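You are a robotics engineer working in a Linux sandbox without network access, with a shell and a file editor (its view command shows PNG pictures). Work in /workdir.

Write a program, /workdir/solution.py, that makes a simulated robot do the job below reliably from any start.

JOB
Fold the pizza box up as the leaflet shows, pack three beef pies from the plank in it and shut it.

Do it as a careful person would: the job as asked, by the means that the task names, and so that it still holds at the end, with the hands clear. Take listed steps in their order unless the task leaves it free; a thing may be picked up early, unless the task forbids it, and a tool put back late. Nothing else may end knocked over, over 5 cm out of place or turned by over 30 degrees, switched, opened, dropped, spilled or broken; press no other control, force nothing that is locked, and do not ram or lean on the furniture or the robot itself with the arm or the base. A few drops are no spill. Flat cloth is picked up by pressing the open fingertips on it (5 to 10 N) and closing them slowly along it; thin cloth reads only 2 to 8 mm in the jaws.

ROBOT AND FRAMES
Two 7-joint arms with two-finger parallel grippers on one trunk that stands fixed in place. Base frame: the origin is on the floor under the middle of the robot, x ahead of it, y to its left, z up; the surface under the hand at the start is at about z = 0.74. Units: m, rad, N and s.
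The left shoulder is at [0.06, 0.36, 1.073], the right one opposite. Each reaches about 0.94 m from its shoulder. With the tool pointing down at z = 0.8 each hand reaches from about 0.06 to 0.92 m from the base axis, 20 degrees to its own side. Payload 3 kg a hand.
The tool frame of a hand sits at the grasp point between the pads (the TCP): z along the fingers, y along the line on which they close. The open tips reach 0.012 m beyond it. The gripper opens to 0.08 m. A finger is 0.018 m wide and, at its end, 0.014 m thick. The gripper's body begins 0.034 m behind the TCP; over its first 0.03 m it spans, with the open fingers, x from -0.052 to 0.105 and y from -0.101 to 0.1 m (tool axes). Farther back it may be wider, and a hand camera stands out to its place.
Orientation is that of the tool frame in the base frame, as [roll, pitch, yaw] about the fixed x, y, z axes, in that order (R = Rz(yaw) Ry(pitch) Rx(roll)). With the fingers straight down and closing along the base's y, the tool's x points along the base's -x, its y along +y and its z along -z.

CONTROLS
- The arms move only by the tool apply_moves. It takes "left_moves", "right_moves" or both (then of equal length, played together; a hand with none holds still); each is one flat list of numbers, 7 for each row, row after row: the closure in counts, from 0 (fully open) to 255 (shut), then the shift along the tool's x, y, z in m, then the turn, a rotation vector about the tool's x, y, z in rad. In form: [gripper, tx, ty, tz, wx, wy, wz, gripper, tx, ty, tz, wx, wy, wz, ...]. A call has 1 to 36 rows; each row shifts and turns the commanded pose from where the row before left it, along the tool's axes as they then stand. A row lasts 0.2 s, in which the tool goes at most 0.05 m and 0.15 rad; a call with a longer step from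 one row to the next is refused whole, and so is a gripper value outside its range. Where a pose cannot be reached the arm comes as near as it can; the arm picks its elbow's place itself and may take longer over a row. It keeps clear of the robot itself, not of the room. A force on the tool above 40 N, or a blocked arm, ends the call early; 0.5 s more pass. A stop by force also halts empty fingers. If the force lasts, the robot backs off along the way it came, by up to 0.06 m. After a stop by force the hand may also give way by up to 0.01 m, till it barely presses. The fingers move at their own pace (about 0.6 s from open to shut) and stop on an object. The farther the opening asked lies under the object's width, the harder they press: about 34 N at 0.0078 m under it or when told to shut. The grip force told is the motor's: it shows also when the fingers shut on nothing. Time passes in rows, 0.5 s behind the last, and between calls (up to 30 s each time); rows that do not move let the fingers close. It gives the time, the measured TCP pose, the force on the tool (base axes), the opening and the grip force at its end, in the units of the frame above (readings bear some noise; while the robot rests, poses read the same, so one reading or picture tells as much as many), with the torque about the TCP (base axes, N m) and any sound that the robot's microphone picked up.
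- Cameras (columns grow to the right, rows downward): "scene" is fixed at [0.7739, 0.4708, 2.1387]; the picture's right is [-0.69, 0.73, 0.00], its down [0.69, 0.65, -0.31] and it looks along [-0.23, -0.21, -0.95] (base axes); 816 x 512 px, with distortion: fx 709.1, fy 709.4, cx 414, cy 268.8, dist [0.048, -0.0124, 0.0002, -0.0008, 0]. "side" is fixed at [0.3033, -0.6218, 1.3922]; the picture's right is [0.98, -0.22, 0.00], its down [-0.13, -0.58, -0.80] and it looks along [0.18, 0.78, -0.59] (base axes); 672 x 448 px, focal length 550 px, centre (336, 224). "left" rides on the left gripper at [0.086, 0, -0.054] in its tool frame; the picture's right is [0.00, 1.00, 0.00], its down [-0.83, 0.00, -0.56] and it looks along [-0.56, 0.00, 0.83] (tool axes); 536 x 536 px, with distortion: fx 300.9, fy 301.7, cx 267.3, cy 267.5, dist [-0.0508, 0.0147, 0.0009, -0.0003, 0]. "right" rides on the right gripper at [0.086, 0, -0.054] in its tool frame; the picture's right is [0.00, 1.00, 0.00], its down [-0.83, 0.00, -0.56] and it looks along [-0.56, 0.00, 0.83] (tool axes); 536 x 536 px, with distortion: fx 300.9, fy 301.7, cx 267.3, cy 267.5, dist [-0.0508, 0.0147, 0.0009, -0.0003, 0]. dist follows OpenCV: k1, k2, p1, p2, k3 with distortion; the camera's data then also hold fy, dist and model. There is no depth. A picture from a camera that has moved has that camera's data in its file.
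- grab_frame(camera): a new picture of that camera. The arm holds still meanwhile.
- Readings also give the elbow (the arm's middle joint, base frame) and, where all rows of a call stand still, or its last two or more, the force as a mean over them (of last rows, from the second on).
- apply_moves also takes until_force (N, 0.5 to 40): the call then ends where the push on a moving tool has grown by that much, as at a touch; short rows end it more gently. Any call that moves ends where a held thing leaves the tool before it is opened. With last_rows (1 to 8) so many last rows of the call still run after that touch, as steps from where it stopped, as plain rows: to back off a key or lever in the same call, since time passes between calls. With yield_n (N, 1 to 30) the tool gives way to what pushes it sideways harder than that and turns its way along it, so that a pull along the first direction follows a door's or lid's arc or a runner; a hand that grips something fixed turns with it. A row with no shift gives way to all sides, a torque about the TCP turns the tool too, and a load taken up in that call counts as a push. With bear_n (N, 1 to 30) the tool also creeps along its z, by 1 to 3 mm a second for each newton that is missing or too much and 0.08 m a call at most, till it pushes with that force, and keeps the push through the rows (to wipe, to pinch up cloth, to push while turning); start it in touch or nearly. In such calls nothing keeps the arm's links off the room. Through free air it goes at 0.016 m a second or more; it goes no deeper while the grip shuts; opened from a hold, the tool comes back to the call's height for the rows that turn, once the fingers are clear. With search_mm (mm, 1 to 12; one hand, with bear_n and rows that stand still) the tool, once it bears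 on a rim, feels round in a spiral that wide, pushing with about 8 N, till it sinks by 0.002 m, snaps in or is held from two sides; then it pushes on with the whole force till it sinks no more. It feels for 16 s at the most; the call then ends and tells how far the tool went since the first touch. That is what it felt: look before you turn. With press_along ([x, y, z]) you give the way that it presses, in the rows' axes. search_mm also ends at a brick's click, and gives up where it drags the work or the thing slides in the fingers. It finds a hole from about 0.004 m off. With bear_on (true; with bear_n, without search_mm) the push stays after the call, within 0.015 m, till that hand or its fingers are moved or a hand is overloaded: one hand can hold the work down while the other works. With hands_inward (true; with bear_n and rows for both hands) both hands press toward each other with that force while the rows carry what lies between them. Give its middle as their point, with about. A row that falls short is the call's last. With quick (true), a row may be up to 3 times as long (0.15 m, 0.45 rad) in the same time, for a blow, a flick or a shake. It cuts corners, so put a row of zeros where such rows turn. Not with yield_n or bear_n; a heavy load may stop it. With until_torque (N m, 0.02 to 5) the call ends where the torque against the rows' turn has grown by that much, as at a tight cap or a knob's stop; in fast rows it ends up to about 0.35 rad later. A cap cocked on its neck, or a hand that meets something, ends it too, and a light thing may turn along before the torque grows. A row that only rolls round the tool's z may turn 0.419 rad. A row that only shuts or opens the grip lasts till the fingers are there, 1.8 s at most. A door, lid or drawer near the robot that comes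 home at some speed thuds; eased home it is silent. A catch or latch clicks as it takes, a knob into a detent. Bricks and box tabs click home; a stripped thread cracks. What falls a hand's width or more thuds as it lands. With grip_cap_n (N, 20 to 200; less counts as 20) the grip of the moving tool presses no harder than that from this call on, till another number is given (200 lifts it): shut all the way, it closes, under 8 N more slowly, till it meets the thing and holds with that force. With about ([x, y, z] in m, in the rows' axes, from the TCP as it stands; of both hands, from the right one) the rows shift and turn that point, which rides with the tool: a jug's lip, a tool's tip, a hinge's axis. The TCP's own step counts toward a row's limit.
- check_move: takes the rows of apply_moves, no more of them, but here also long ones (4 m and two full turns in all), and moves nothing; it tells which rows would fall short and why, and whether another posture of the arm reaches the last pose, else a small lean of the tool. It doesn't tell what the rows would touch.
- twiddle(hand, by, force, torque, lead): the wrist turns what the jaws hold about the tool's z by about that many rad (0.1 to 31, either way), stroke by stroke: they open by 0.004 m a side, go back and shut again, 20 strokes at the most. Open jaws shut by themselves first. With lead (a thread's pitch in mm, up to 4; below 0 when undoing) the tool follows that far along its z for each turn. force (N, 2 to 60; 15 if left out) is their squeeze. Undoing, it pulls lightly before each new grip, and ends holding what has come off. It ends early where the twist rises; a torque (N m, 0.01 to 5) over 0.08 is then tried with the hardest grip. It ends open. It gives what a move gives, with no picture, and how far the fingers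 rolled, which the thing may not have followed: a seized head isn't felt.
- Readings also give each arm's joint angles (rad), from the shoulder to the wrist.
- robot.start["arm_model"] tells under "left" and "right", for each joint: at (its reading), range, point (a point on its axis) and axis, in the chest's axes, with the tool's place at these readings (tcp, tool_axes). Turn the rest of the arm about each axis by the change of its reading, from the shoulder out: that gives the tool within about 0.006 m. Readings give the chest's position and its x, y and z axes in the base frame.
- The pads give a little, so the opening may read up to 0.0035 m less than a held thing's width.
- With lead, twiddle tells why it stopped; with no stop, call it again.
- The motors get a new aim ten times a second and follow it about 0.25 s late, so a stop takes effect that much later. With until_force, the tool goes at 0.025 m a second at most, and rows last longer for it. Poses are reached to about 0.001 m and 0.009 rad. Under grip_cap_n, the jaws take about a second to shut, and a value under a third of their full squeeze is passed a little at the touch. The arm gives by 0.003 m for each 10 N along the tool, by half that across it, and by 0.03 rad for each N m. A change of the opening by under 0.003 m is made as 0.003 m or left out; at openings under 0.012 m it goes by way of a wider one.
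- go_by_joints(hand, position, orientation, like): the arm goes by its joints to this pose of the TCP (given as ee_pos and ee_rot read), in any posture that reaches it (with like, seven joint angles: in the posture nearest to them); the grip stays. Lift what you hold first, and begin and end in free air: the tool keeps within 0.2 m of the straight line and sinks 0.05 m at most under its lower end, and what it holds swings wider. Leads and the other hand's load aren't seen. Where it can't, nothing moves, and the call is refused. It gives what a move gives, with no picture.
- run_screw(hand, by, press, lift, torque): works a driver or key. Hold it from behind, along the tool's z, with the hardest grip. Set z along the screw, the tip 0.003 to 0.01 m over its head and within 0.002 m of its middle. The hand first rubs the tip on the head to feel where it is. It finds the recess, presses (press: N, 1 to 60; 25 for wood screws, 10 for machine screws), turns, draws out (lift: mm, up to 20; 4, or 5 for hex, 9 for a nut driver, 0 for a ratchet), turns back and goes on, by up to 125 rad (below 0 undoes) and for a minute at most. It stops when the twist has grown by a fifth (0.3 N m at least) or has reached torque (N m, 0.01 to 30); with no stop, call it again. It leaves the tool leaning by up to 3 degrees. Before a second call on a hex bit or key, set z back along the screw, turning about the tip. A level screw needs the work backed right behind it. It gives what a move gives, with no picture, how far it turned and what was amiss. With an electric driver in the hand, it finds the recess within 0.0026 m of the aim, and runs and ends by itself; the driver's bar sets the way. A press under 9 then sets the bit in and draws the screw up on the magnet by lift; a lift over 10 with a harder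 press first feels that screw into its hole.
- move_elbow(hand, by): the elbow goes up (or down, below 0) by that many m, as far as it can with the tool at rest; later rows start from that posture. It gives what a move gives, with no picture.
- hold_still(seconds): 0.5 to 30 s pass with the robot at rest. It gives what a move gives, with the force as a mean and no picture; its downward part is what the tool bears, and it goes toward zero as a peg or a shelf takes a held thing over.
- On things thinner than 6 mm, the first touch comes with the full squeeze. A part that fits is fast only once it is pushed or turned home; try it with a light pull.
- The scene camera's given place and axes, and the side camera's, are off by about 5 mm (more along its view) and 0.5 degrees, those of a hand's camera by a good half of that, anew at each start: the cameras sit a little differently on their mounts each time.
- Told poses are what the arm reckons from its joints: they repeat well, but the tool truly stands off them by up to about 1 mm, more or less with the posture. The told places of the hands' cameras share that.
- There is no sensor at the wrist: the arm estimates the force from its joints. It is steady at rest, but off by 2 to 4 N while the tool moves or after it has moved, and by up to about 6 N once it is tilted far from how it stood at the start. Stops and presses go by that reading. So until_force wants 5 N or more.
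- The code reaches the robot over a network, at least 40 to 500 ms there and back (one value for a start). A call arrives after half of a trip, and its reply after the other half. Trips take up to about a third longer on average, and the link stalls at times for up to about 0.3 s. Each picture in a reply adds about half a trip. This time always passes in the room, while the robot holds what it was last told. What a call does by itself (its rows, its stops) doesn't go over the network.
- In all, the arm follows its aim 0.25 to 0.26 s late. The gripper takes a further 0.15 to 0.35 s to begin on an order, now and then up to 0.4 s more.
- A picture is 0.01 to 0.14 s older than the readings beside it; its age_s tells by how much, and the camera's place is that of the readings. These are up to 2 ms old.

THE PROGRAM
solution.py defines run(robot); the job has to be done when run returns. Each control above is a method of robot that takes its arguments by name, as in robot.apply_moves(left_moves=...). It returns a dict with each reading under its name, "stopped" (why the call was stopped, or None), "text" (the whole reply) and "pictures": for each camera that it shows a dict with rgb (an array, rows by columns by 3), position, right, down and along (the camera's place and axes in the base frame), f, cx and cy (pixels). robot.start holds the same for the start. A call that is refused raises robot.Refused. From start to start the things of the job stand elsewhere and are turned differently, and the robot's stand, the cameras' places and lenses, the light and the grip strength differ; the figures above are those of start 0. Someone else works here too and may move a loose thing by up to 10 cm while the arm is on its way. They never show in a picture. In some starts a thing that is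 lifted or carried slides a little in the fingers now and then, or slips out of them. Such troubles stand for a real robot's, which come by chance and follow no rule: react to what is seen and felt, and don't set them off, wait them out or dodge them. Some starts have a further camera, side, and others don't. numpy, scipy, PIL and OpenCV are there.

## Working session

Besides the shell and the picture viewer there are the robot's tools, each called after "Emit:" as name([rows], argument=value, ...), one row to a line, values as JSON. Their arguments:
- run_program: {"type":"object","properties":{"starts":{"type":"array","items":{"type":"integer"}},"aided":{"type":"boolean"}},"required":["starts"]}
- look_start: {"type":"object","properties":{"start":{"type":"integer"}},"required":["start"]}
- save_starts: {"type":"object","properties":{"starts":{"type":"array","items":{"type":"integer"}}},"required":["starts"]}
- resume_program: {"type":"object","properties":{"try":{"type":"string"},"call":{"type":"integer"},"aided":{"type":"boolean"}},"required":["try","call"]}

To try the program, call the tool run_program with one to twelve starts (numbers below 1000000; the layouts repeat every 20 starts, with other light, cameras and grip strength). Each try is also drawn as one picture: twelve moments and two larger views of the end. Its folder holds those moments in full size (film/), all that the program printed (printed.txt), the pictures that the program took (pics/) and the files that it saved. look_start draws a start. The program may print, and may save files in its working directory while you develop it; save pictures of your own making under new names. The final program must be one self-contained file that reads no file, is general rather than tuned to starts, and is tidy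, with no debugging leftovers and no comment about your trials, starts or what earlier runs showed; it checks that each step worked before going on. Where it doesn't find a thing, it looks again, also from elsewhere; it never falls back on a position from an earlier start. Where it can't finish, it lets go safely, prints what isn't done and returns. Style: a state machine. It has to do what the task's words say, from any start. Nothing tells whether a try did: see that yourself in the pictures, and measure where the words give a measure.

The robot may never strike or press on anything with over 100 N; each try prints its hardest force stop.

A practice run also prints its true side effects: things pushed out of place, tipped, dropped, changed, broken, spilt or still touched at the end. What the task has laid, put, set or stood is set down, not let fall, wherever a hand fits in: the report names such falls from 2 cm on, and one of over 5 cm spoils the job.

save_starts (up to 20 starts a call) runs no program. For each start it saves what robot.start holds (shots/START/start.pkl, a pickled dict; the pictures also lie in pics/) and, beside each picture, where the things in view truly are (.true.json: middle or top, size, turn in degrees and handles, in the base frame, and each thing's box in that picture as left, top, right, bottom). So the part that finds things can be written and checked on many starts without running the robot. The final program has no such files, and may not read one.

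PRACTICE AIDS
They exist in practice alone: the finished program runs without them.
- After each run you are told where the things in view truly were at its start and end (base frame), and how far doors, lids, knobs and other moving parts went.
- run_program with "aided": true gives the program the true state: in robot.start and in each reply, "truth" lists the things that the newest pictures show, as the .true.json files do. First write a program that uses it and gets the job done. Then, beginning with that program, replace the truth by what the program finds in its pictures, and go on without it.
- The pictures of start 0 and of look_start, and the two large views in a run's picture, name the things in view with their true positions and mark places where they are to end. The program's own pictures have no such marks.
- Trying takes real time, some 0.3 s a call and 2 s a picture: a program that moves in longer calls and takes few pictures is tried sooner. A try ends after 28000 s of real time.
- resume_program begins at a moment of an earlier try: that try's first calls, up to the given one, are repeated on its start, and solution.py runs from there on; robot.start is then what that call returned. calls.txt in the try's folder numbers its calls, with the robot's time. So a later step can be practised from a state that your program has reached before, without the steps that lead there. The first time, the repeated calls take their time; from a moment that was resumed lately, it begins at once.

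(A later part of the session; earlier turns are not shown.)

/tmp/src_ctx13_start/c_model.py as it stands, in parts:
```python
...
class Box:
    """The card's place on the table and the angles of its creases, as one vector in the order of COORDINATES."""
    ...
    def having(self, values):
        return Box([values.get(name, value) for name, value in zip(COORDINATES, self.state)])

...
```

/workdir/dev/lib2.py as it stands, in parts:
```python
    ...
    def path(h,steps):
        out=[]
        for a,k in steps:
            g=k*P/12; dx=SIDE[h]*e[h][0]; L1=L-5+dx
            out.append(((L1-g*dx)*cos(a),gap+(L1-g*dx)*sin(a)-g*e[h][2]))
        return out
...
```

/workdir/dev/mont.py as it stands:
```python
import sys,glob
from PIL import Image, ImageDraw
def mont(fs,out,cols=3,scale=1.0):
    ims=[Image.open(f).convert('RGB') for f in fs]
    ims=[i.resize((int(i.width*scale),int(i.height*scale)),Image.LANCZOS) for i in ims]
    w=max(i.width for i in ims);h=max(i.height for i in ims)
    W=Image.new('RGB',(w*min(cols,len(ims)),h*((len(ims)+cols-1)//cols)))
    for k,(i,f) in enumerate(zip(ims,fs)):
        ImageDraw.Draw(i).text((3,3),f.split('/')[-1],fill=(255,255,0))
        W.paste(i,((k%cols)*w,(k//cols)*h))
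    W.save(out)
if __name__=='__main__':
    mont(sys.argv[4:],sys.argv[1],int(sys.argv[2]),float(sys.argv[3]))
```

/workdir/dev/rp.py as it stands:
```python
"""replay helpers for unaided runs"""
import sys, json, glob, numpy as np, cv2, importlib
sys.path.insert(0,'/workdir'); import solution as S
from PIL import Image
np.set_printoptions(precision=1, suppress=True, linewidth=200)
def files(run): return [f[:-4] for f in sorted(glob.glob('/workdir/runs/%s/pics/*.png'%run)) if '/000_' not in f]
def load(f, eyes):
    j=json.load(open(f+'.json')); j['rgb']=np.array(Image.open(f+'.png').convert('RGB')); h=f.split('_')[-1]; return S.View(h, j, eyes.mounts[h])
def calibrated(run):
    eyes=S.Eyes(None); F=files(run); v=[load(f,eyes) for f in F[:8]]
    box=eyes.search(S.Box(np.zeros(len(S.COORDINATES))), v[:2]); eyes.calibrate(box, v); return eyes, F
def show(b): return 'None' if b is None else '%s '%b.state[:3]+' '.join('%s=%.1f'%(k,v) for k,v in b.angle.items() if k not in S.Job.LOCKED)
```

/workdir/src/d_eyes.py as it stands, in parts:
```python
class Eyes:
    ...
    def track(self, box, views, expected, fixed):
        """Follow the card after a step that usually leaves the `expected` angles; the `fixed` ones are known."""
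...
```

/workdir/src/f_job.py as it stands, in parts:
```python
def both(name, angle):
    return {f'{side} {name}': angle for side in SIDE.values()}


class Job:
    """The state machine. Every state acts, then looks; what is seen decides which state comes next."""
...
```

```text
truly, at the start (base frame, m): pizza box middle [0.423, 0.032, 0.741], turned -173.0 degrees; beef pie middle [0.445, 0.422, 0.766], turned 47.0 degrees; pizza box inside top [0.423, 0.03, 0.743], turned -173.0 degrees; beef pie middle [0.421, 0.518, 0.766], turned 7.0 degrees; beef pie middle [0.445, 0.323, 0.766], turned 87.0 degrees; box leaflet middle [0.819, 0.112, 0.873], turned -70.0 degrees; pizza box left side middle [0.538, 0.046, 0.741], turned to 0.0 degrees (shut 90.0, open 0.0); pizza box left back ear middle [0.552, -0.073, 0.741], turned to 0.0 degrees (shut 90.0, open 0.0); plank middle [0.439, 0.421, 0.746], turned -173.0 degrees; pizza box left front ear middle [0.522, 0.168, 0.741], turned to -0.0 degrees (shut 90.0, open 0.0); pizza box back wall middle [0.438, -0.088, 0.741], turned to -0.0 degrees (shut 90.0, open 0.0); pizza box left lid wing middle [0.558, -0.193, 0.741], turned to 0.0 degrees (shut 90.0, open 0.0); pizza box front wall middle [0.408, 0.152, 0.741], turned to -0.0 degrees (shut 90.0, open 0.0); pizza box wall top middle [0.404, 0.179, 0.741], turned to -0.0 degrees (shut 90.0, open 0.0); pizza box inner wall middle [0.401, 0.206, 0.741], turned to 0.0 degrees (shut 90.0, open 0.0); pizza box lid middle [0.452, -0.203, 0.741], turned to 0.0 degrees (shut 90.0, open 0.0)
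truly, at the end (base frame, m): pizza box middle [0.439, 0.014, 0.741], turned -175.0 degrees; beef pie middle [0.439, -0.012, 0.757], turned 92.0 degrees; pizza box inside top [0.439, 0.013, 0.743], turned -175.0 degrees; beef pie middle [0.392, 0.044, 0.757], turned -29.0 degrees; beef pie middle [0.476, 0.051, 0.757], turned -78.0 degrees; pizza box wall top middle [0.43, 0.108, 0.79], turned to 80.2 degrees (shut 90.0, open 0.0); pizza box lid middle [0.439, 0.01, 0.79], turned to 89.6 degrees (shut 90.0, open 0.0); pizza box lid flap middle [0.431, 0.097, 0.77], turned to 99.9 degrees (shut 90.0, open 0.0); pizza box inner wall middle [0.43, 0.104, 0.767], turned to 98.8 degrees (shut 90.0, open 0.0); pizza box front wall middle [0.43, 0.111, 0.766], turned to 89.5 degrees (shut 90.0, open 0.0); pizza box left front ear middle [0.492, 0.113, 0.766], turned to 89.6 degrees (shut 90.0, open 0.0); pizza box right front ear middle [0.368, 0.102, 0.766], turned to 89.6 degrees (shut 90.0, open 0.0); pizza box left lid wing middle [0.526, 0.021, 0.771], turned to 87.6 degrees (shut 90.0, open 0.0); pizza box right lid wing middle [0.351, 0.005, 0.771], turned to 87.6 degrees (shut 90.0, open 0.0); pizza box back wall middle [0.447, -0.082, 0.766], turned to 90.3 degrees (shut 90.0, open 0.0); pizza box left side middle [0.53, 0.023, 0.766], turned to 89.1 degrees (shut 90.0, open 0.0)
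truly, parts that move: pizza box left side turns from 90 (shut) to 0 (open) degrees: 0 at the start, 0 to 136.1 on the way, 89.1 at the end; pizza box left back ear turns from 90 (shut) to 0 (open) degrees: 0 at the start, -2.4 to 157 on the way, 89.8 at the end; pizza box left front ear turns from 90 (shut) to 0 (open) degrees: -0 at the start, -2.3 to 157.4 on the way, 89.6 at the end; pizza box back wall turns from 90 (shut) to 0 (open) degrees: -0 at the start, -2.6 to 90.3 on the way, 90.3 at the end; pizza box left lid wing turns from 90 (shut) to 0 (open) degrees: 0 at the start, 0 to 97.2 on the way, 87.6 at the end; pizza box front wall turns from 90 (shut) to 0 (open) degrees: -0 at the start, -0.1 to 90.6 on the way, 89.5 at the end; pizza box wall top turns from 90 (shut) to 0 (open) degrees: -0 at the start, -0.2 to 90.7 on the way, 80.2 at the end; pizza box inner wall turns from 90 (shut) to 0 (open) degrees: 0 at the start, 0 to 108.6 on the way, 98.8 at the end
While folding the front ears: stopped in row 12 (right hand): the force on the tool passed its limit at 40 N (the readings are from after the stop); the commanded pose is now the measured one
The box is folded, packed and shut.

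start 257: the program ran to its end; ended at 768 s after 406 calls; force stops 1, the hardest at 40 N; side effects: none; picture: runs/152_start257/film.png
truly, at the start (base frame, m): pizza box middle [0.484, 0.005, 0.741], turned -178.0 degrees; beef pie middle [0.546, 0.28, 0.766], turned 159.0 degrees; pizza box inside top [0.484, 0.003, 0.743], turned -178.0 degrees; beef pie middle [0.452, 0.311, 0.766], turned 119.0 degrees; beef pie middle [0.354, 0.317, 0.766], turned 79.0 degrees; box leaflet middle [0.746, -0.045, 0.873], turned -82.0 degrees; pizza box left side middle [0.599, 0.009, 0.741], turned to 0.0 degrees (shut 90.0, open 0.0); pizza box left back ear middle [0.604, -0.111, 0.741], turned to 0.0 degrees (shut 90.0, open 0.0); pizza box back wall middle [0.488, -0.116, 0.741], turned to -0.0 degrees (shut 90.0, open 0.0); pizza box left front ear middle [0.594, 0.131, 0.741], turned to -0.0 degrees (shut 90.0, open 0.0); pizza box front wall middle [0.479, 0.125, 0.741], turned to -0.0 degrees (shut 90.0, open 0.0); plank middle [0.451, 0.305, 0.746], turned -101.0 degrees; pizza box right side middle [0.368, 0.0, 0.741], turned to 0.0 degrees (shut 90.0, open 0.0); pizza box wall top middle [0.478, 0.153, 0.741], turned to -0.0 degrees (shut 90.0, open 0.0); pizza box right back ear middle [0.373, -0.12, 0.741], turned to 0.0 degrees (shut 90.0, open 0.0); pizza box left lid wing middle [0.599, -0.231, 0.741], turned to 0.0 degrees (shut 90.0, open 0.0)
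truly, at the end (base frame, m): pizza box middle [0.431, 0.03, 0.741], turned -179.0 degrees; beef pie middle [0.433, 0.004, 0.757], turned 121.0 degrees; pizza box inside top [0.431, 0.028, 0.743], turned -179.0 degrees; beef pie middle [0.388, 0.06, 0.757], turned 80.0 degrees; beef pie middle [0.472, 0.065, 0.757], turned 161.0 degrees; pizza box wall top middle [0.429, 0.123, 0.79], turned to 79.7 degrees (shut 90.0, open 0.0); pizza box lid middle [0.431, 0.025, 0.789], turned to 89.8 degrees (shut 90.0, open 0.0); pizza box lid flap middle [0.429, 0.113, 0.769], turned to 99.2 degrees (shut 90.0, open 0.0); pizza box inner wall middle [0.429, 0.119, 0.767], turned to 99.3 degrees (shut 90.0, open 0.0); pizza box front wall middle [0.429, 0.127, 0.766], turned to 89.5 degrees (shut 90.0, open 0.0); pizza box right front ear middle [0.366, 0.122, 0.766], turned to 89.6 degrees (shut 90.0, open 0.0); pizza box left front ear middle [0.492, 0.124, 0.766], turned to 89.6 degrees (shut 90.0, open 0.0); pizza box right lid wing middle [0.343, 0.027, 0.77], turned to 87.6 degrees (shut 90.0, open 0.0); pizza box left lid wing middle [0.519, 0.03, 0.77], turned to 87.6 degrees (shut 90.0, open 0.0); pizza box right side middle [0.339, 0.028, 0.766], turned to 89.2 degrees (shut 90.0, open 0.0); pizza box left side middle [0.523, 0.032, 0.766], turned to 89.2 degrees (shut 90.0, open 0.0)
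truly, parts that move: pizza box left side turns from 90 (shut) to 0 (open) degrees: 0 at the start, 0 to 137 on the way, 89.2 at the end; pizza box left back ear turns from 90 (shut) to 0 (open) degrees: 0 at the start, -3.7 to 156.9 on the way, 90 at the end; pizza box back wall turns from 90 (shut) to 0 (open) degrees: -0 at the start, -2.7 to 90.5 on the way, 90.5 at the end; pizza box left front ear turns from 90 (shut) to 0 (open) degrees: -0 at the start, -3.6 to 156.6 on the way, 89.6 at the end; pizza box front wall turns from 90 (shut) to 0 (open) degrees: -0 at the start, -0.2 to 90.7 on the way, 89.5 at the end; pizza box right side turns from 90 (shut) to 0 (open) degrees: 0 at the start, 0 to 137.3 on the way, 89.2 at the end; pizza box wall top turns from 90 (shut) to 0 (open) degrees: -0 at the start, -0.2 to 91.4 on the way, 79.7 at the end; pizza box right back ear turns from 90 (shut) to 0 (open) degrees: 0 at the start, -4.2 to 157.8 on the way, 90.3 at the end
While sliding the card within reach: stopped in row 5 (right hand): the force on the tool passed its limit at 40 N (the readings are from after the stop); the commanded pose is now the measured one
The box is folded, packed and shut.

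start 258: the program ran to its end; ended at 789 s after 326 calls; force stops 0; side effects: none; picture: runs/152_start258/film.png
truly, at the start (base frame, m): pizza box middle [0.498, 0.06, 0.741], turned 155.0 degrees; beef pie middle [0.461, 0.475, 0.766], turned 77.0 degrees; pizza box inside top [0.498, 0.059, 0.743], turned 155.0 degrees; beef pie middle [0.652, 0.43, 0.766], turned 157.0 degrees; beef pie middle [0.56, 0.464, 0.766], turned 117.0 degrees; pizza box back wall middle [0.446, -0.049, 0.741], turned to -0.0 degrees (shut 90.0, open 0.0); pizza box right side middle [0.394, 0.11, 0.741], turned to 0.0 degrees (shut 90.0, open 0.0); pizza box left side middle [0.603, 0.011, 0.741], turned to 0.0 degrees (shut 90.0, open 0.0); pizza box front wall middle [0.55, 0.169, 0.741], turned to -0.0 degrees (shut 90.0, open 0.0); pizza box right back ear middle [0.342, 0.001, 0.741], turned to 0.0 degrees (shut 90.0, open 0.0); pizza box left back ear middle [0.551, -0.098, 0.741], turned to 0.0 degrees (shut 90.0, open 0.0); pizza box wall top middle [0.562, 0.194, 0.741], turned to -0.0 degrees (shut 90.0, open 0.0); pizza box right front ear middle [0.447, 0.221, 0.741], turned to -0.0 degrees (shut 90.0, open 0.0); pizza box left front ear middle [0.655, 0.121, 0.741], turned to -0.0 degrees (shut 90.0, open 0.0); pizza box inner wall middle [0.574, 0.218, 0.741], turned to 0.0 degrees (shut 90.0, open 0.0); box leaflet middle [0.769, -0.023, 0.873], turned -95.0 degrees
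truly, at the end (base frame, m): pizza box middle [0.43, 0.019, 0.741], turned 180.0 degrees; beef pie middle [0.43, -0.007, 0.757], turned 69.0 degrees; pizza box inside top [0.43, 0.018, 0.743], turned 180.0 degrees; beef pie middle [0.389, 0.051, 0.757], turned 27.0 degrees; beef pie middle [0.472, 0.051, 0.757], turned -13.0 degrees; pizza box wall top middle [0.43, 0.113, 0.79], turned to 79.8 degrees (shut 90.0, open 0.0); pizza box lid middle [0.43, 0.015, 0.789], turned to 89.7 degrees (shut 90.0, open 0.0); pizza box lid flap middle [0.43, 0.103, 0.77], turned to 98.9 degrees (shut 90.0, open 0.0); pizza box inner wall middle [0.43, 0.109, 0.767], turned to 99.2 degrees (shut 90.0, open 0.0); pizza box front wall middle [0.43, 0.116, 0.766], turned to 89.5 degrees (shut 90.0, open 0.0); pizza box left front ear middle [0.493, 0.113, 0.766], turned to 89.6 degrees (shut 90.0, open 0.0); pizza box right front ear middle [0.368, 0.113, 0.766], turned to 89.6 degrees (shut 90.0, open 0.0); pizza box left lid wing middle [0.518, 0.018, 0.771], turned to 87.6 degrees (shut 90.0, open 0.0); pizza box right lid wing middle [0.342, 0.018, 0.771], turned to 87.6 degrees (shut 90.0, open 0.0); pizza box back wall middle [0.43, -0.077, 0.766], turned to 90.5 degrees (shut 90.0, open 0.0); pizza box left side middle [0.522, 0.019, 0.766], turned to 89.1 degrees (shut 90.0, open 0.0)
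truly, parts that move: pizza box back wall turns from 90 (shut) to 0 (open) degrees: -0 at the start, -0.8 to 90.5 on the way, 90.5 at the end; pizza box right side turns from 90 (shut) to 0 (open) degrees: 0 at the start, 0 to 137.2 on the way, 89.1 at the end; pizza box left side turns from 90 (shut) to 0 (open) degrees: 0 at the start, 0 to 136.3 on the way, 89.1 at the end; pizza box front wall turns from 90 (shut) to 0 (open) degrees: -0 at the start, -0.1 to 90.8 on the way, 89.5 at the end; pizza box right back ear turns from 90 (shut) to 0 (open) degrees: 0 at the start, -4.1 to 157.1 on the way, 90.8 at the end; pizza box left back ear turns from 90 (shut) to 0 (open) degrees: 0 at the start, -2.8 to 156.3 on the way, 90.3 at the end; pizza box wall top turns from 90 (shut) to 0 (open) degrees: -0 at the start, -0.2 to 86.6 on the way, 79.8 at the end; pizza box right front ear turns from 90 (shut) to 0 (open) degrees: -0 at the start, -4 to 158.7 on the way, 89.6 at the end
The box is folded, packed and shut.

start 259: the program ran to its end; ended at 649 s after 335 calls; force stops 0; side effects: none; picture: runs/152_start259/film.png
truly, at the start (base frame, m): pizza box middle [0.415, -0.018, 0.741], turned 177.0 degrees; beef pie middle [0.425, 0.348, 0.766], turned -37.0 degrees; pizza box inside top [0.415, -0.02, 0.743], turned 177.0 degrees; beef pie middle [0.6, 0.26, 0.766], turned -117.0 degrees; beef pie middle [0.507, 0.293, 0.766], turned -77.0 degrees; pizza box left side middle [0.531, -0.024, 0.741], turned to 0.0 degrees (shut 90.0, open 0.0); pizza box left front ear middle [0.537, 0.098, 0.741], turned to -0.0 degrees (shut 90.0, open 0.0); pizza box left back ear middle [0.524, -0.144, 0.741], turned to 0.0 degrees (shut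 90.0, open 0.0); pizza box front wall middle [0.421, 0.102, 0.741], turned to -0.0 degrees (shut 90.0, open 0.0); pizza box back wall middle [0.409, -0.139, 0.741], turned to -0.0 degrees (shut 90.0, open 0.0); pizza box wall top middle [0.423, 0.129, 0.741], turned to -0.0 degrees (shut 90.0, open 0.0); pizza box inner wall middle [0.424, 0.156, 0.741], turned to 0.0 degrees (shut 90.0, open 0.0); pizza box right side middle [0.3, -0.013, 0.741], turned to -0.0 degrees (shut 90.0, open 0.0); pizza box right front ear middle [0.306, 0.11, 0.741], turned to -0.0 degrees (shut 90.0, open 0.0); pizza box left lid wing middle [0.509, -0.263, 0.741], turned to 0.0 degrees (shut 90.0, open 0.0); pizza box right back ear middle [0.294, -0.133, 0.741], turned to 0.0 degrees (shut 90.0, open 0.0)
truly, at the end (base frame, m): pizza box middle [0.437, 0.031, 0.741], turned 180.0 degrees; beef pie middle [0.438, 0.005, 0.757], turned -117.0 degrees; pizza box inside top [0.437, 0.029, 0.743], turned 180.0 degrees; beef pie middle [0.394, 0.067, 0.757], turned -76.0 degrees; beef pie middle [0.479, 0.066, 0.757], turned -31.0 degrees; pizza box wall top middle [0.437, 0.124, 0.79], turned to 80.5 degrees (shut 90.0, open 0.0); pizza box lid middle [0.437, 0.026, 0.789], turned to 89.8 degrees (shut 90.0, open 0.0); pizza box lid flap middle [0.437, 0.114, 0.769], turned to 99.5 degrees (shut 90.0, open 0.0); pizza box inner wall middle [0.437, 0.121, 0.767], turned to 98.5 degrees (shut 90.0, open 0.0); pizza box front wall middle [0.437, 0.128, 0.766], turned to 89.5 degrees (shut 90.0, open 0.0); pizza box right front ear middle [0.375, 0.124, 0.766], turned to 89.6 degrees (shut 90.0, open 0.0); pizza box left front ear middle [0.5, 0.124, 0.766], turned to 89.6 degrees (shut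 90.0, open 0.0); pizza box right lid wing middle [0.349, 0.03, 0.77], turned to 87.6 degrees (shut 90.0, open 0.0); pizza box left lid wing middle [0.525, 0.029, 0.77], turned to 87.6 degrees (shut 90.0, open 0.0); pizza box right side middle [0.345, 0.031, 0.766], turned to 89.2 degrees (shut 90.0, open 0.0); pizza box left side middle [0.529, 0.031, 0.766], turned to 89.2 degrees (shut 90.0, open 0.0)
truly, parts that move: pizza box left side turns from 90 (shut) to 0 (open) degrees: 0 at the start, 0 to 136.9 on the way, 89.2 at the end; pizza box left front ear turns from 90 (shut) to 0 (open) degrees: -0 at the start, -3.4 to 157.2 on the way, 89.6 at the end; pizza box left back ear turns from 90 (shut) to 0 (open) degrees: 0 at the start, -3.6 to 156.7 on the way, 90 at the end; pizza box front wall turns from 90 (shut) to 0 (open) degrees: -0 at the start, -0.1 to 90.7 on the way, 89.5 at the end; pizza box back wall turns from 90 (shut) to 0 (open) degrees: -0 at the start, -0.6 to 90.5 on the way, 90.5 at the end; pizza box wall top turns from 90 (shut) to 0 (open) degrees: -0 at the start, -0.2 to 89.7 on the way, 80.5 at the end; pizza box inner wall turns from 90 (shut) to 0 (open) degrees: 0 at the start, 0 to 108.6 on the way, 98.5 at the end; pizza box right side turns from 90 (shut) to 0 (open) degrees: -0 at the start, -0 to 136.2 on the way, 89.2 at the end
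The box is folded, packed and shut.
```

View /workdir/runs/152_start271/film.png

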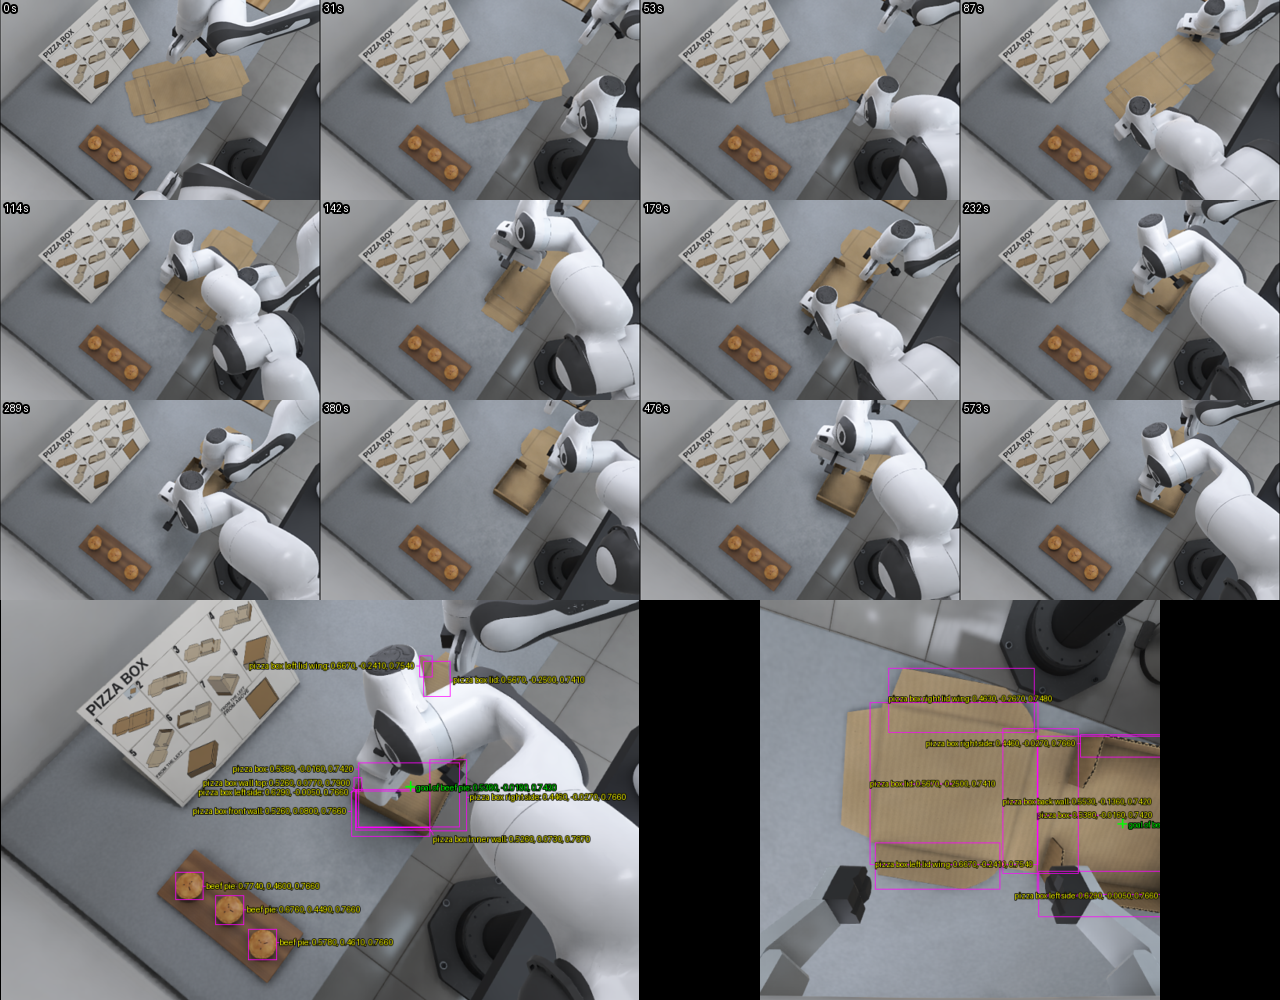

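```bash
cd /workdir; awk '{print $1,$2,substr($4,1,4)}' runs/152_start271/calls.txt | sed -n 165,290p | tr '\n' ';'; ls runs/152_start271/pics | grep png | tail -40 | tr '\n' ' '; cat src/c_model.py src/d_eyes.py
```

```text
165 342.8 appl;166 347.4 appl;167 348.8 appl;168 350.4 appl;169 351.8 appl;170 354.6 appl;171 355.7 appl;172 360.9 appl;173 360.9 grab;174 361.1 grab;175 364.3 appl;176 364.4 grab;177 364.6 grab;178 368.2 appl;179 370.0 appl;180 371.9 appl;181 373.9 appl;182 377.5 appl;183 380.5 appl;184 384.6 appl;185 384.8 grab;186 384.9 grab;187 388.1 appl;188 388.2 grab;189 388.3 grab;190 393.0 appl;191 394.8 appl;192 396.4 appl;193 398.9 appl;194 403.1 appl;195 405.0 appl;196 407.0 appl;197 411.2 appl;198 413.3 appl;199 414.7 appl;200 417.0 appl;201 422.0 appl;202 422.1 grab;203 422.3 grab;204 425.5 appl;205 425.6 grab;206 425.7 grab;207 429.7 appl;208 431.5 appl;209 433.0 appl;210 434.8 appl;211 439.0 appl;212 441.0 appl;213 442.5 appl;214 444.1 appl;215 449.1 appl;216 449.2 grab;217 449.3 grab;218 452.5 appl;219 452.6 grab;220 452.7 grab;221 456.8 appl;222 458.6 appl;223 460.1 appl;224 461.9 appl;225 466.1 appl;226 468.4 appl;227 469.8 appl;228 471.3 appl;229 476.3 appl;230 476.4 grab;231 476.6 grab;232 479.9 appl;233 480.0 grab;234 480.1 grab;235 484.2 appl;236 486.0 appl;237 487.6 appl;238 489.4 appl;239 493.5 appl;240 495.5 appl;241 497.1 appl;242 498.6 appl;243 503.7 appl;244 503.8 grab;245 503.9 grab;246 507.2 appl;247 507.3 grab;248 507.4 grab;249 511.7 appl;250 511.8 grab;251 511.9 grab;252 515.1 appl;253 515.2 grab;254 515.4 grab;255 517.9 appl;256 519.5 appl;257 521.2 appl;258 524.0 appl;259 525.8 appl;260 527.2 appl;261 531.0 appl;262 531.1 grab;263 531.2 grab;264 534.6 appl;265 534.7 grab;266 534.9 grab;267 539.2 appl;268 540.9 appl;269 542.5 appl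;270 544.3 appl;271 548.6 appl;272 551.4 appl;273 553.5 appl;274 555.9 appl;275 561.1 appl;276 561.2 grab;277 561.3 grab;278 564.5 appl;279 564.6 grab;280 564.8 grab;281 569.0 appl;282 569.1 grab;283 569.2 grab;284 572.4 appl;285 572.5 grab;286 572.6 grab;210_left.png 211_right.png 213_left.png 214_right.png 223_left.png 224_right.png 226_left.png 227_right.png 241_left.png 242_right.png 245_left.png 246_right.png 257_left.png 258_right.png 260_left.png 261_right.png 272_left.png 273_right.png 275_left.png 276_right.png 287_left.png 288_right.png 290_left.png 291_right.png 293_left.png 294_right.png 296_left.png 297_right.png 306_left.png 307_right.png 309_left.png 310_right.png 321_left.png 322_right.png 324_left.png 325_right.png 327_left.png 328_right.png 330_left.png 331_right.png def card_layout():
    """The creases (name: parent, hinge, outward) and the convex pieces (crease, outline) of the flat card."""
    def across(*half):
        return list(half) + [(-u, v) for u, v in reversed(half)]

    top, inner, lid = WALL_HINGE + WALL_HEIGHT, WALL_HINGE + WALL_HEIGHT + TOP_WIDTH, -WALL_HINGE - WALL_HEIGHT
    creases = {'front': (None, (0, WALL_HINGE), (0, 1)), 'top': ('front', (0, top), (0, 1)),
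               'inner': ('top', (0, inner), (0, 1)), 'back': (None, (0, -WALL_HINGE), (0, -1)),
               'lid': ('back', (0, lid), (0, -1)), 'flap': ('lid', (0, -FLAP_HINGE), (0, -1))}
    pieces = [(None, across((SIDE_HINGE, -WALL_HINGE), (SIDE_HINGE, WALL_HINGE))),
              ('front', across((93, WALL_HINGE), (93, top))), ('top', across((89, top), (89, inner))),
              ('inner', across((88.5, inner), (85.5, inner + INNER_DEPTH))),
              ('back', across((91, -WALL_HINGE), (91, lid))), ('lid', across((WING_HINGE, lid), (WING_HINGE, -FLAP_HINGE))),
              ('flap', across((81, -FLAP_HINGE), (70, -FLAP_HINGE - FLAP_DEPTH - 0.3)))]
    for s, side in SIDE.items():
        creases[f'{side} side'] = None, (s * SIDE_HINGE, 0), (s, 0)
        creases[f'{side} wing'] = 'lid', (s * WING_HINGE, 0), (s, 0)
        half = [(f'{side} side', [(SIDE_HINGE, -95), (138.7, -95), (138.7, 95), (SIDE_HINGE, 95)]),
                (f'{side} wing', [(WING_HINGE, -151.5), (96, -154.5), (103, -160), (111, -169), (119, -181),
                                  (125.3, -194), (125.3, -305), (WING_HINGE, -320)]),
                ('inner', [(35, inner + INNER_DEPTH), (68, inner + INNER_DEPTH), (67, 200), (36, 200)])]
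        for e, tip in ((1, 152.7), (-1, 148.8)):
            creases[f'{side} {END[e]} ear'] = f'{side} side', (0, e * EAR_HINGE), (0, e)
            half.append((f'{side} {END[e]} ear', [(u, e * v) for u, v in (
                (94, EAR_HINGE), (136.7, EAR_HINGE), (136.7, tip - 19), (127.5, tip), (94, tip))]))
        pieces += [(name, [(s * u, v) for u, v in outline]) for name, outline in half]
    return creases, pieces


CREASES, PIECES = card_layout()
PRISMS = [np.array([(u, v, z) for z in (0, CARD) for u, v in outline], float) for _, outline in PIECES]
SPANS = [slice(end - len(prism), end) for prism, end in zip(PRISMS, np.cumsum([len(prism) for prism in PRISMS]))]
COORDINATES = ['x', 'y', 'heading', *CREASES]


class Box:
    """The card's place on the table and the angles of its creases, as one vector in the order of COORDINATES."""

    def __init__(self, state):
        self.state = np.array(state, float)
        self.frame = Frame(*state[:3])
        self.angle = dict(zip(CREASES, self.state[3:]))

    def having(self, values):
        return Box([values.get(name, value) for name, value in zip(COORDINATES, self.state)])

    def corners(self):
        """The corners of all pieces in the base frame, the outer face's before the inner face's."""
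        poses = {None: (self.frame.axes, self.frame.origin)}
        for name, (parent, hinge, (a, b)) in CREASES.items():
            (axes, origin), pivot = poses[parent], vec(*hinge, CARD / 2)
            bend = cv2.Rodrigues(np.radians(self.angle[name]) * vec(b, -a, 0))[0]
            poses[name] = axes @ bend, origin + axes @ (pivot - bend @ pivot)
        return np.concatenate([prism @ poses[name][0].T + poses[name][1] for (name, _), prism in zip(PIECES, PRISMS)])


class View:
    """A picture from a hand's camera, straightened, with its colours taken relative to the grey of the table."""

    FINGER = ((-0.47, 0.24), (-0.33, 0.24), (-0.33, 0.58), (-0.58, 0.62), (-0.66, 0.75), (0, 0.75), (0, 1), (-1, 1),
              (-1, 0.62), (-0.68, 0.46), (-0.64, 0.24))     # where an open finger shows, in focal lengths

    def __init__(self, hand, picture, mount):
        self.hand, self.mount = hand, mount
        self.position = 1000 * vec(*picture['position'])
        self.axes = np.array([picture['right'], picture['down'], picture['along']], float)
        self.focal, self.centre = vec(picture['f'], picture.get('fy', picture['f'])), vec(picture['cx'], picture['cy'])
        matrix = np.vstack([np.c_[np.diag(self.focal), self.centre], (0, 0, 1)])
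        rgb = cv2.undistort(np.ascontiguousarray(picture['rgb']), matrix, vec(*picture.get('dist', [0] * 5)))
        red, green, blue = np.log(cv2.GaussianBlur(rgb.astype(np.float32), (0, 0), 0.6) + 2).transpose(2, 0, 1)
        self.clear = np.ones(green.shape, np.uint8)
        for mirror in (1, -1):
            cv2.fillPoly(self.clear, [np.int32(np.array(self.FINGER) * (mirror, 1) * self.focal + self.centre)], 0)
        grey = (np.abs(red - green) < 0.14) & (np.abs(green - blue) < 0.14) & (green > 3.5)
        grey = grey if grey.sum() > 2000 else np.abs(green - blue) <= np.abs(green - blue).min()
        self.yellow = green - blue - np.median((green - blue)[grey])
        self.red = red - green - np.median((red - green)[grey])
        card = np.clip(self.yellow / 0.1 - 1.6, -1, np.clip(2 - 20 * (self.red - 0.72 * self.yellow), 0, 1))
        self.card = self._halved(cv2.dilate(card, None) * self.clear)       # drawings come out a pixel too wide
        self.steps = [self._halved((np.tanh(np.abs(cv2.Sobel(green, -1, dx, 1 - dx, scale=1 / 8)) / 0.04) - 0.4) * self.clear)
                      for dx in (1, 0)]

    @staticmethod
    def _halved(image):
        return cv2.resize(image.astype(np.float32), None, fx=0.5, fy=0.5, interpolation=cv2.INTER_AREA)

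    def project(self, points, mount=None):
        """Pixels of points in the base frame; `mount` is the shift and turn by which the camera sits off its place."""
        mount = self.mount if mount is None else mount
        seen = ((points - self.position) @ self.axes.T - mount[:3]) @ cv2.Rodrigues(np.radians(mount[3:]))[0]
        return np.clip(seen[..., :2] / np.maximum(seen[..., 2:], 5), -5, 5) * self.focal + self.centre

    def sample(self, image, pixels):
        return cv2.remap(image, pixels.astype(np.float32), None, cv2.INTER_LINEAR)

    def draw(self, corners, mount=None):
        """The card as it would show at half size: one number for each face and each cut edge, 0 beside the card."""
        canvas = np.zeros(self.card.shape, np.uint8)
        pixels = np.int32(np.round((self.project(corners, mount) - 0.5) * 4))
        middles = np.array([corners[span].mean(0) for span in SPANS])
        depth = np.linalg.norm(middles - self.position, axis=1) + 1000 * (middles[:, 2] < TABLE_Z + 6)
        for index in np.argsort(-depth):
            span = SPANS[index]
            inner = (span.start + span.stop) // 2
            faces_camera = (corners[inner] - corners[span.start]) @ (self.position - middles[index]) > 0
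            cv2.fillConvexPoly(canvas, cv2.convexHull(pixels[span]), 2 * int(index) + 1, shift=3)
            cv2.fillConvexPoly(canvas, pixels[inner:span.stop] if faces_camera else pixels[span.start:inner],
                               2 * int(index) + 2, shift=3)
        return canvas

    def likeness(self, corners):
        """Rewards card colour under the drawing and steps in brightness along its lines."""
        canvas = self.draw(corners)
        return float(self.card[canvas > 0].sum()
                     + 1.5 * ((self.steps[0][:, 1:] + self.steps[0][:, :-1])[canvas[:, 1:] != canvas[:, :-1]].sum()
                              + (self.steps[1][1:] + self.steps[1][:-1])[canvas[1:] != canvas[:-1]].sum()) / 2)

    def outline(self, corners, mount):
        """Points on the card's outline as weights of the corners, their normals, and how far out the picture has them."""
        pixels, weights, normals = self.project(corners, mount), [], []
        for span in SPANS:
            hull = span.start + cv2.convexHull(np.float32(pixels[span]), returnPoints=False)[:, 0]
            for a, b in zip(hull, np.roll(hull, -1)):
                dx, dy = pixels[b] - pixels[a]
                count = int(min(np.hypot(dx, dy), 600) / 7)
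                for share in (np.arange(count) + 0.5) / max(count, 1):
                    weights.append(np.bincount([a, b], [1 - share, share], len(corners)))
                    normals.append(vec(dy, -dx) / np.hypot(dx, dy))
        weights, normals = np.reshape(weights, (-1, len(corners))), np.reshape(normals, (-1, 2))
        lines = self.project(weights @ corners, mount)[:, None] + np.arange(-6, 6.5, 0.5)[:, None] * normals[:, None]
        covered = self.sample(np.float32(self.draw(corners, mount) > 0), (lines[:, 20:] - 0.5) / 2).max(1) > 0.3
        free = ~covered & (self.sample(np.float32(self.clear), lines).min(1) > 0.9)
        solid = np.clip(self.sample(self.yellow, lines) / 0.2 - 0.3, 0, 1)[free]
        sharp = (solid[:, :3].mean(1) > 0.7) & (solid[:, -3:].mean(1) < 0.3)
        return weights[free], normals[free], np.where(sharp, solid.sum(1) / 2 - 6.25, np.nan)
class Eyes:
    """Finds the card and the pies in the pictures of the hands' cameras."""

    SHIFTS = ({'x': 1}, {'y': 1}, {'heading': 0.3}, {'heading': 0.3, 'x': -1})
    COUPLED = ({'front': 1, 'top': -1}, {'front': 1, 'inner': -2}, {'top': 1, 'inner': -1}, {'back': 1, 'lid': -1.2})

    def __init__(self, robot):
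        self.robot = robot
        self.mounts = {hand: np.zeros(6) for hand in HANDS}

    def picture(self, hand):
        return View(hand, self.robot.grab_frame(camera=hand)['pictures'][hand], self.mounts[hand])

    @staticmethod
    def likeness(state, views):
        """How well the pictures show the card so; sinking into the table or bending backward counts against it."""
        corners = Box(state).corners()
        amiss = max(0, TABLE_Z - 2.5 - corners[:, 2].min()) + np.maximum(0, -6 - state[3:]).sum()
        return sum(view.likeness(corners) for view in views) - 300 * amiss

    @staticmethod
    def climb(score, state, moves, sizes):
        """Try the moves in ever smaller steps, and keep those that raise the score."""
        ways = [vec(*[move.get(name, 0) for name in COORDINATES]) for move in moves]
        best = score(state)
        for size in sizes:
            for _ in range(6):
                before = best
                for step in [sign * size * way for way in ways for sign in (1, -1)]:
                    trial = score(state + step)
                    if trial > best:
                        best, state = trial, state + step
                if best == before:
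                    break
        return state

    @staticmethod
    def refine(state, views, slack, mount_slack, groups):
        """Least squares on the card's outline. Views of one group share a correction to their camera's mount.

        Gives the state, the corrections and the share of the outline that fits.
        """
        count = len(state)
        prior = np.r_[state, np.zeros(6 * (max(groups) + 1))]
        slack = np.r_[slack, np.tile(np.repeat(mount_slack, 3), max(groups) + 1)]

        def mounts(values):
            return [view.mount + values[count + 6 * group:][:6] for view, group in zip(views, groups)]

        def reach(values):
            corners = Box(values[:count]).corners()
            return np.concatenate([(view.project(weights @ corners, mount) * normals).sum(1)
                                   for view, mount, (weights, normals, _) in zip(views, mounts(values), outlines)])

        values = prior
        for scale in (4, 3, 2, 1, 0.7, 0.7):
            outlines = [view.outline(Box(values[:count]).corners(), mount) for view, mount in zip(views, mounts(values))]
            misses = np.concatenate([outline[2] for outline in outlines])
            here, seen = reach(values), np.isfinite(misses)
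            slopes = np.array([reach(values + 0.05 * unit) - here for unit in np.eye(len(values))]).T[seen] / 0.05
            weighted = slopes.T / (1 + (misses[seen] / scale) ** 2)
            values = values + np.linalg.solve(weighted @ slopes + np.diag(slack ** -2),
                                              weighted @ misses[seen] + (prior - values) / slack ** 2)
        return values[:count], values[count:].reshape(-1, 6), np.sum(np.abs(misses[seen]) < 1.5) / max(len(misses), 60)

    def calibrate(self, box, views):
        """Learn how the cameras sit on their mounts from many views of the flat card."""
        state, corrections, share = self.refine(box.state, views, np.r_[30, 30, 10, [0.01] * len(CREASES)], (5, 0.4),
                                                [HANDS.index(view.hand) for view in views])
        if share < 0.7:
            raise Trouble('the views of the card do not agree')
        for hand, correction in zip(HANDS, corrections):
            self.mounts[hand] += correction
        return Box(state)

    def track(self, box, views, expected, fixed):
        """Follow the card after a step that usually leaves the `expected` angles; the `fixed` ones are known."""
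        box = box.having(fixed)
        usual = box.having({**expected, **fixed})
        loose = [name for name in CREASES if name not in fixed]
        worked = [name for name in loose if name in expected]
        rate, cap = np.array([(0, 0)] * 3 + [(2, 40) if name in worked else (25, 250) for name in CREASES]).T

        def score(state):
            return self.likeness(state, views) - np.minimum(rate * np.abs(state - usual.state), cap).sum()

        state = max((self.climb(score, start.state, self.SHIFTS, (24, 8, 3)) for start in [box] + [usual] * bool(worked)), key=score)
        for name in worked + loose:
            state = max([state] + [Box(state).having({name: angle}).state for angle in range(0, 126, 5)], key=score)
        bends = [{name: 1} for name in loose] + [move for move in self.COUPLED if set(move) <= set(worked)]
        state = self.climb(score, state, bends + list(self.SHIFTS), (8, 4, 2))
        slack = [4 if name in worked else 2 if name in loose and angle else 0.01 for name, angle in Box(state).angle.items()]
        state, _, share = self.refine(state, views, np.r_[20, 20, 5, slack], (0.7, 0.1), range(len(views)))
        if Box(state).angle['lid'] > 80:    # a lid that has sunk between the walls has no outline of its own
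            state = self.climb(partial(self.likeness, views=views), state, [{'lid': 1}], (4, 2, 1))
        return Box(np.r_[state[:3], np.round(state[3:], 1)]) if share > 0.75 else None

    def search(self, shape, views):
        """Look all over the table for a card that is folded like `shape` and faces roughly the same way."""
        score = partial(self.likeness, views=views)
        places = sorted((np.r_[x, y, shape.frame.heading + twist, shape.state[3:]] for twist in range(-60, 61, 20)
                         for x in range(250, 800, 50) for y in range(-350, 450, 50)), key=score, reverse=True)
        fits = []
        while places and len(fits) < 8:
            state = self.climb(score, places[0], self.SHIFTS, (24, 10, 4))
            state, _, share = self.refine(state, views, np.r_[30, 30, 10, [0.01] * len(CREASES)], (5, 0.4), range(len(views)))
            fits.append((share * score(state), share, state))
            places = [place for place in places[1:] if np.abs((place - state)[:3] / (80, 80, 25)).max() > 1]
        _, share, state = max(fits, key=lambda fit: fit[0])
        return Box(state) if share > 0.55 else None

    @staticmethod
    def pies(views, known):
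        """The middles of the pies in view, with those of the `known` ones that are out of view."""
        def near(point, others):
            return any(np.linalg.norm((point - other)[:2]) < 45 for other in others)

        cell, corner = 2.0, vec(150, -450, 0)
        grid = corner + np.dstack([*np.mgrid[:380, :620] * cell, np.full((380, 620), TABLE_Z + 31)])
        radius = cell * np.hypot(*np.mgrid[-19:20, -19:20])
        disc, ring = np.float32((radius < 26) * np.maximum(radius, 12)), np.float32((radius > 31) & (radius < 38))
        sums = np.zeros((3,) + grid.shape[:2], np.float32)
        for view in views:
            pixels = view.project(grid)
            yellow, clear = view.sample(view.yellow, pixels), view.sample(np.float32(view.clear), pixels)
            sums += np.array([np.clip((yellow - 0.42) / 0.14, 0, 1), yellow > 0.15, np.ones_like(yellow)]) * clear
        seen = np.minimum(sums[2], 1)

        def mean(image, kernel):
            return cv2.filter2D(image / np.maximum(sums[2], 1), -1, kernel) / np.maximum(cv2.filter2D(seen, -1, kernel), 1)

        in_view = cv2.filter2D(seen, -1, disc / disc.sum())
        score, raised = (mean(sums[0], disc) - mean(sums[0], ring)) * (in_view > 0.8), mean(sums[1], ring) > 0.35
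        found = []
        while score.max() > 0.5:
            peak = np.unravel_index(score.argmax(), score.shape)
            around = np.linalg.norm(grid - grid[peak], axis=2) < 45
            middle = grid[around & (score > 0.9 * score[peak])].mean(0)
            ray = middle - np.mean([view.position for view in views], axis=0)
            middle -= ray / ray[2] * PLANK * (not raised[peak])
            found.append(vec(*middle[:2], TABLE_Z + PIE_HEIGHT / 2 + PLANK * raised[peak]))
            score[around] = 0
        cells = [tuple(np.clip((pie - corner)[:2] / cell, 0, np.subtract(seen.shape, 1)).astype(int)) for pie in known]
        return found + [pie for pie, at in zip(known, cells) if in_view[at] < 0.98 and not near(pie, found)]
```

```bash
cd /workdir && cat > /tmp/t7.py <<'EOF'
__import__('sys').path.insert(0,'/workdir/dev')
from rp import *
eyes,F=calibrated('152_start271')
print(len(F)); G=F[-44:]; print([g.split('/')[-1] for g in G[::4]])
box=S.Box(np.zeros(len(S.COORDINATES))).having({'x':553,'y':-19,'heading':0,**S.both('back ear',91),**S.Job.LOCKED})
import pickle; out=[]
for i in range(0,44,4):
    v=[load(f,eyes) for f in G[i:i+4]]
    usual = {} if i<4 else S.both('wing',15) if i<8 else S.both('wing',44)
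    b=eyes.track(box,v,usual,S.Job.LOCKED); print(G[i].split('/')[-1], show(b)); box=b or box; out.append(box.state)
pickle.dump((out,eyes.mounts),open('/tmp/t7.pkl','wb'))
EOF
python /tmp/t7.py; cd runs/152_start271/pics; python /workdir/dev/mont.py /tmp/m.png 4 0.6 $(ls *_right.png | tail -22 | awk 'NR%2==0' | head -8)
```

```text
80
['180_left', '210_left', '223_left', '241_left', '257_left', '272_left', '287_left', '293_left', '306_left', '321_left', '327_left']
180_left None
210_left [558.3 -20.4   1.1] back=-0.0 lid=0.0 flap=0.0 far wing=1.9 far back ear=90.9 near wing=0.9 near back ear=90.8
223_left [552.4 -21.9   0.9] back=0.0 lid=0.0 flap=-0.0 far wing=14.1 far back ear=90.8 near wing=11.3 near back ear=90.6
241_left [549.4 -20.5   2.9] back=0.0 lid=0.0 flap=-0.0 far wing=41.4 far back ear=90.7 near wing=10.5 near back ear=90.4
257_left [543.3 -18.3   5.4] back=0.0 lid=0.0 flap=0.0 far wing=42.4 far back ear=90.5 near wing=12.0 near back ear=90.2
272_left [536.6 -16.9   8.1] back=0.0 lid=0.0 flap=-0.0 far wing=41.8 far back ear=90.4 near wing=10.8 near back ear=90.0
287_left [516.7 -14.7  16. ] back=0.0 lid=0.0 flap=-0.0 far wing=42.0 far back ear=90.2 near wing=17.7 near back ear=89.6
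293_left [516.7 -14.6  16. ] back=-0.0 lid=-0.0 flap=-0.0 far wing=42.1 far back ear=90.1 near wing=18.2 near back ear=89.4
306_left [554.7 -20.2   0.1] back=0.0 lid=-0.0 flap=-0.0 far wing=41.9 far back ear=90.1 near wing=17.8 near back ear=89.2
321_left [536.5 -15.4   7.4] back=0.0 lid=-0.0 flap=-0.0 far wing=42.2 far back ear=89.8 near wing=16.8 near back ear=88.9
327_left [536.7 -15.5   7.4] back=-0.0 lid=-0.0 flap=-0.0 far wing=42.2 far back ear=89.6 near wing=18.8 near back ear=88.7
```

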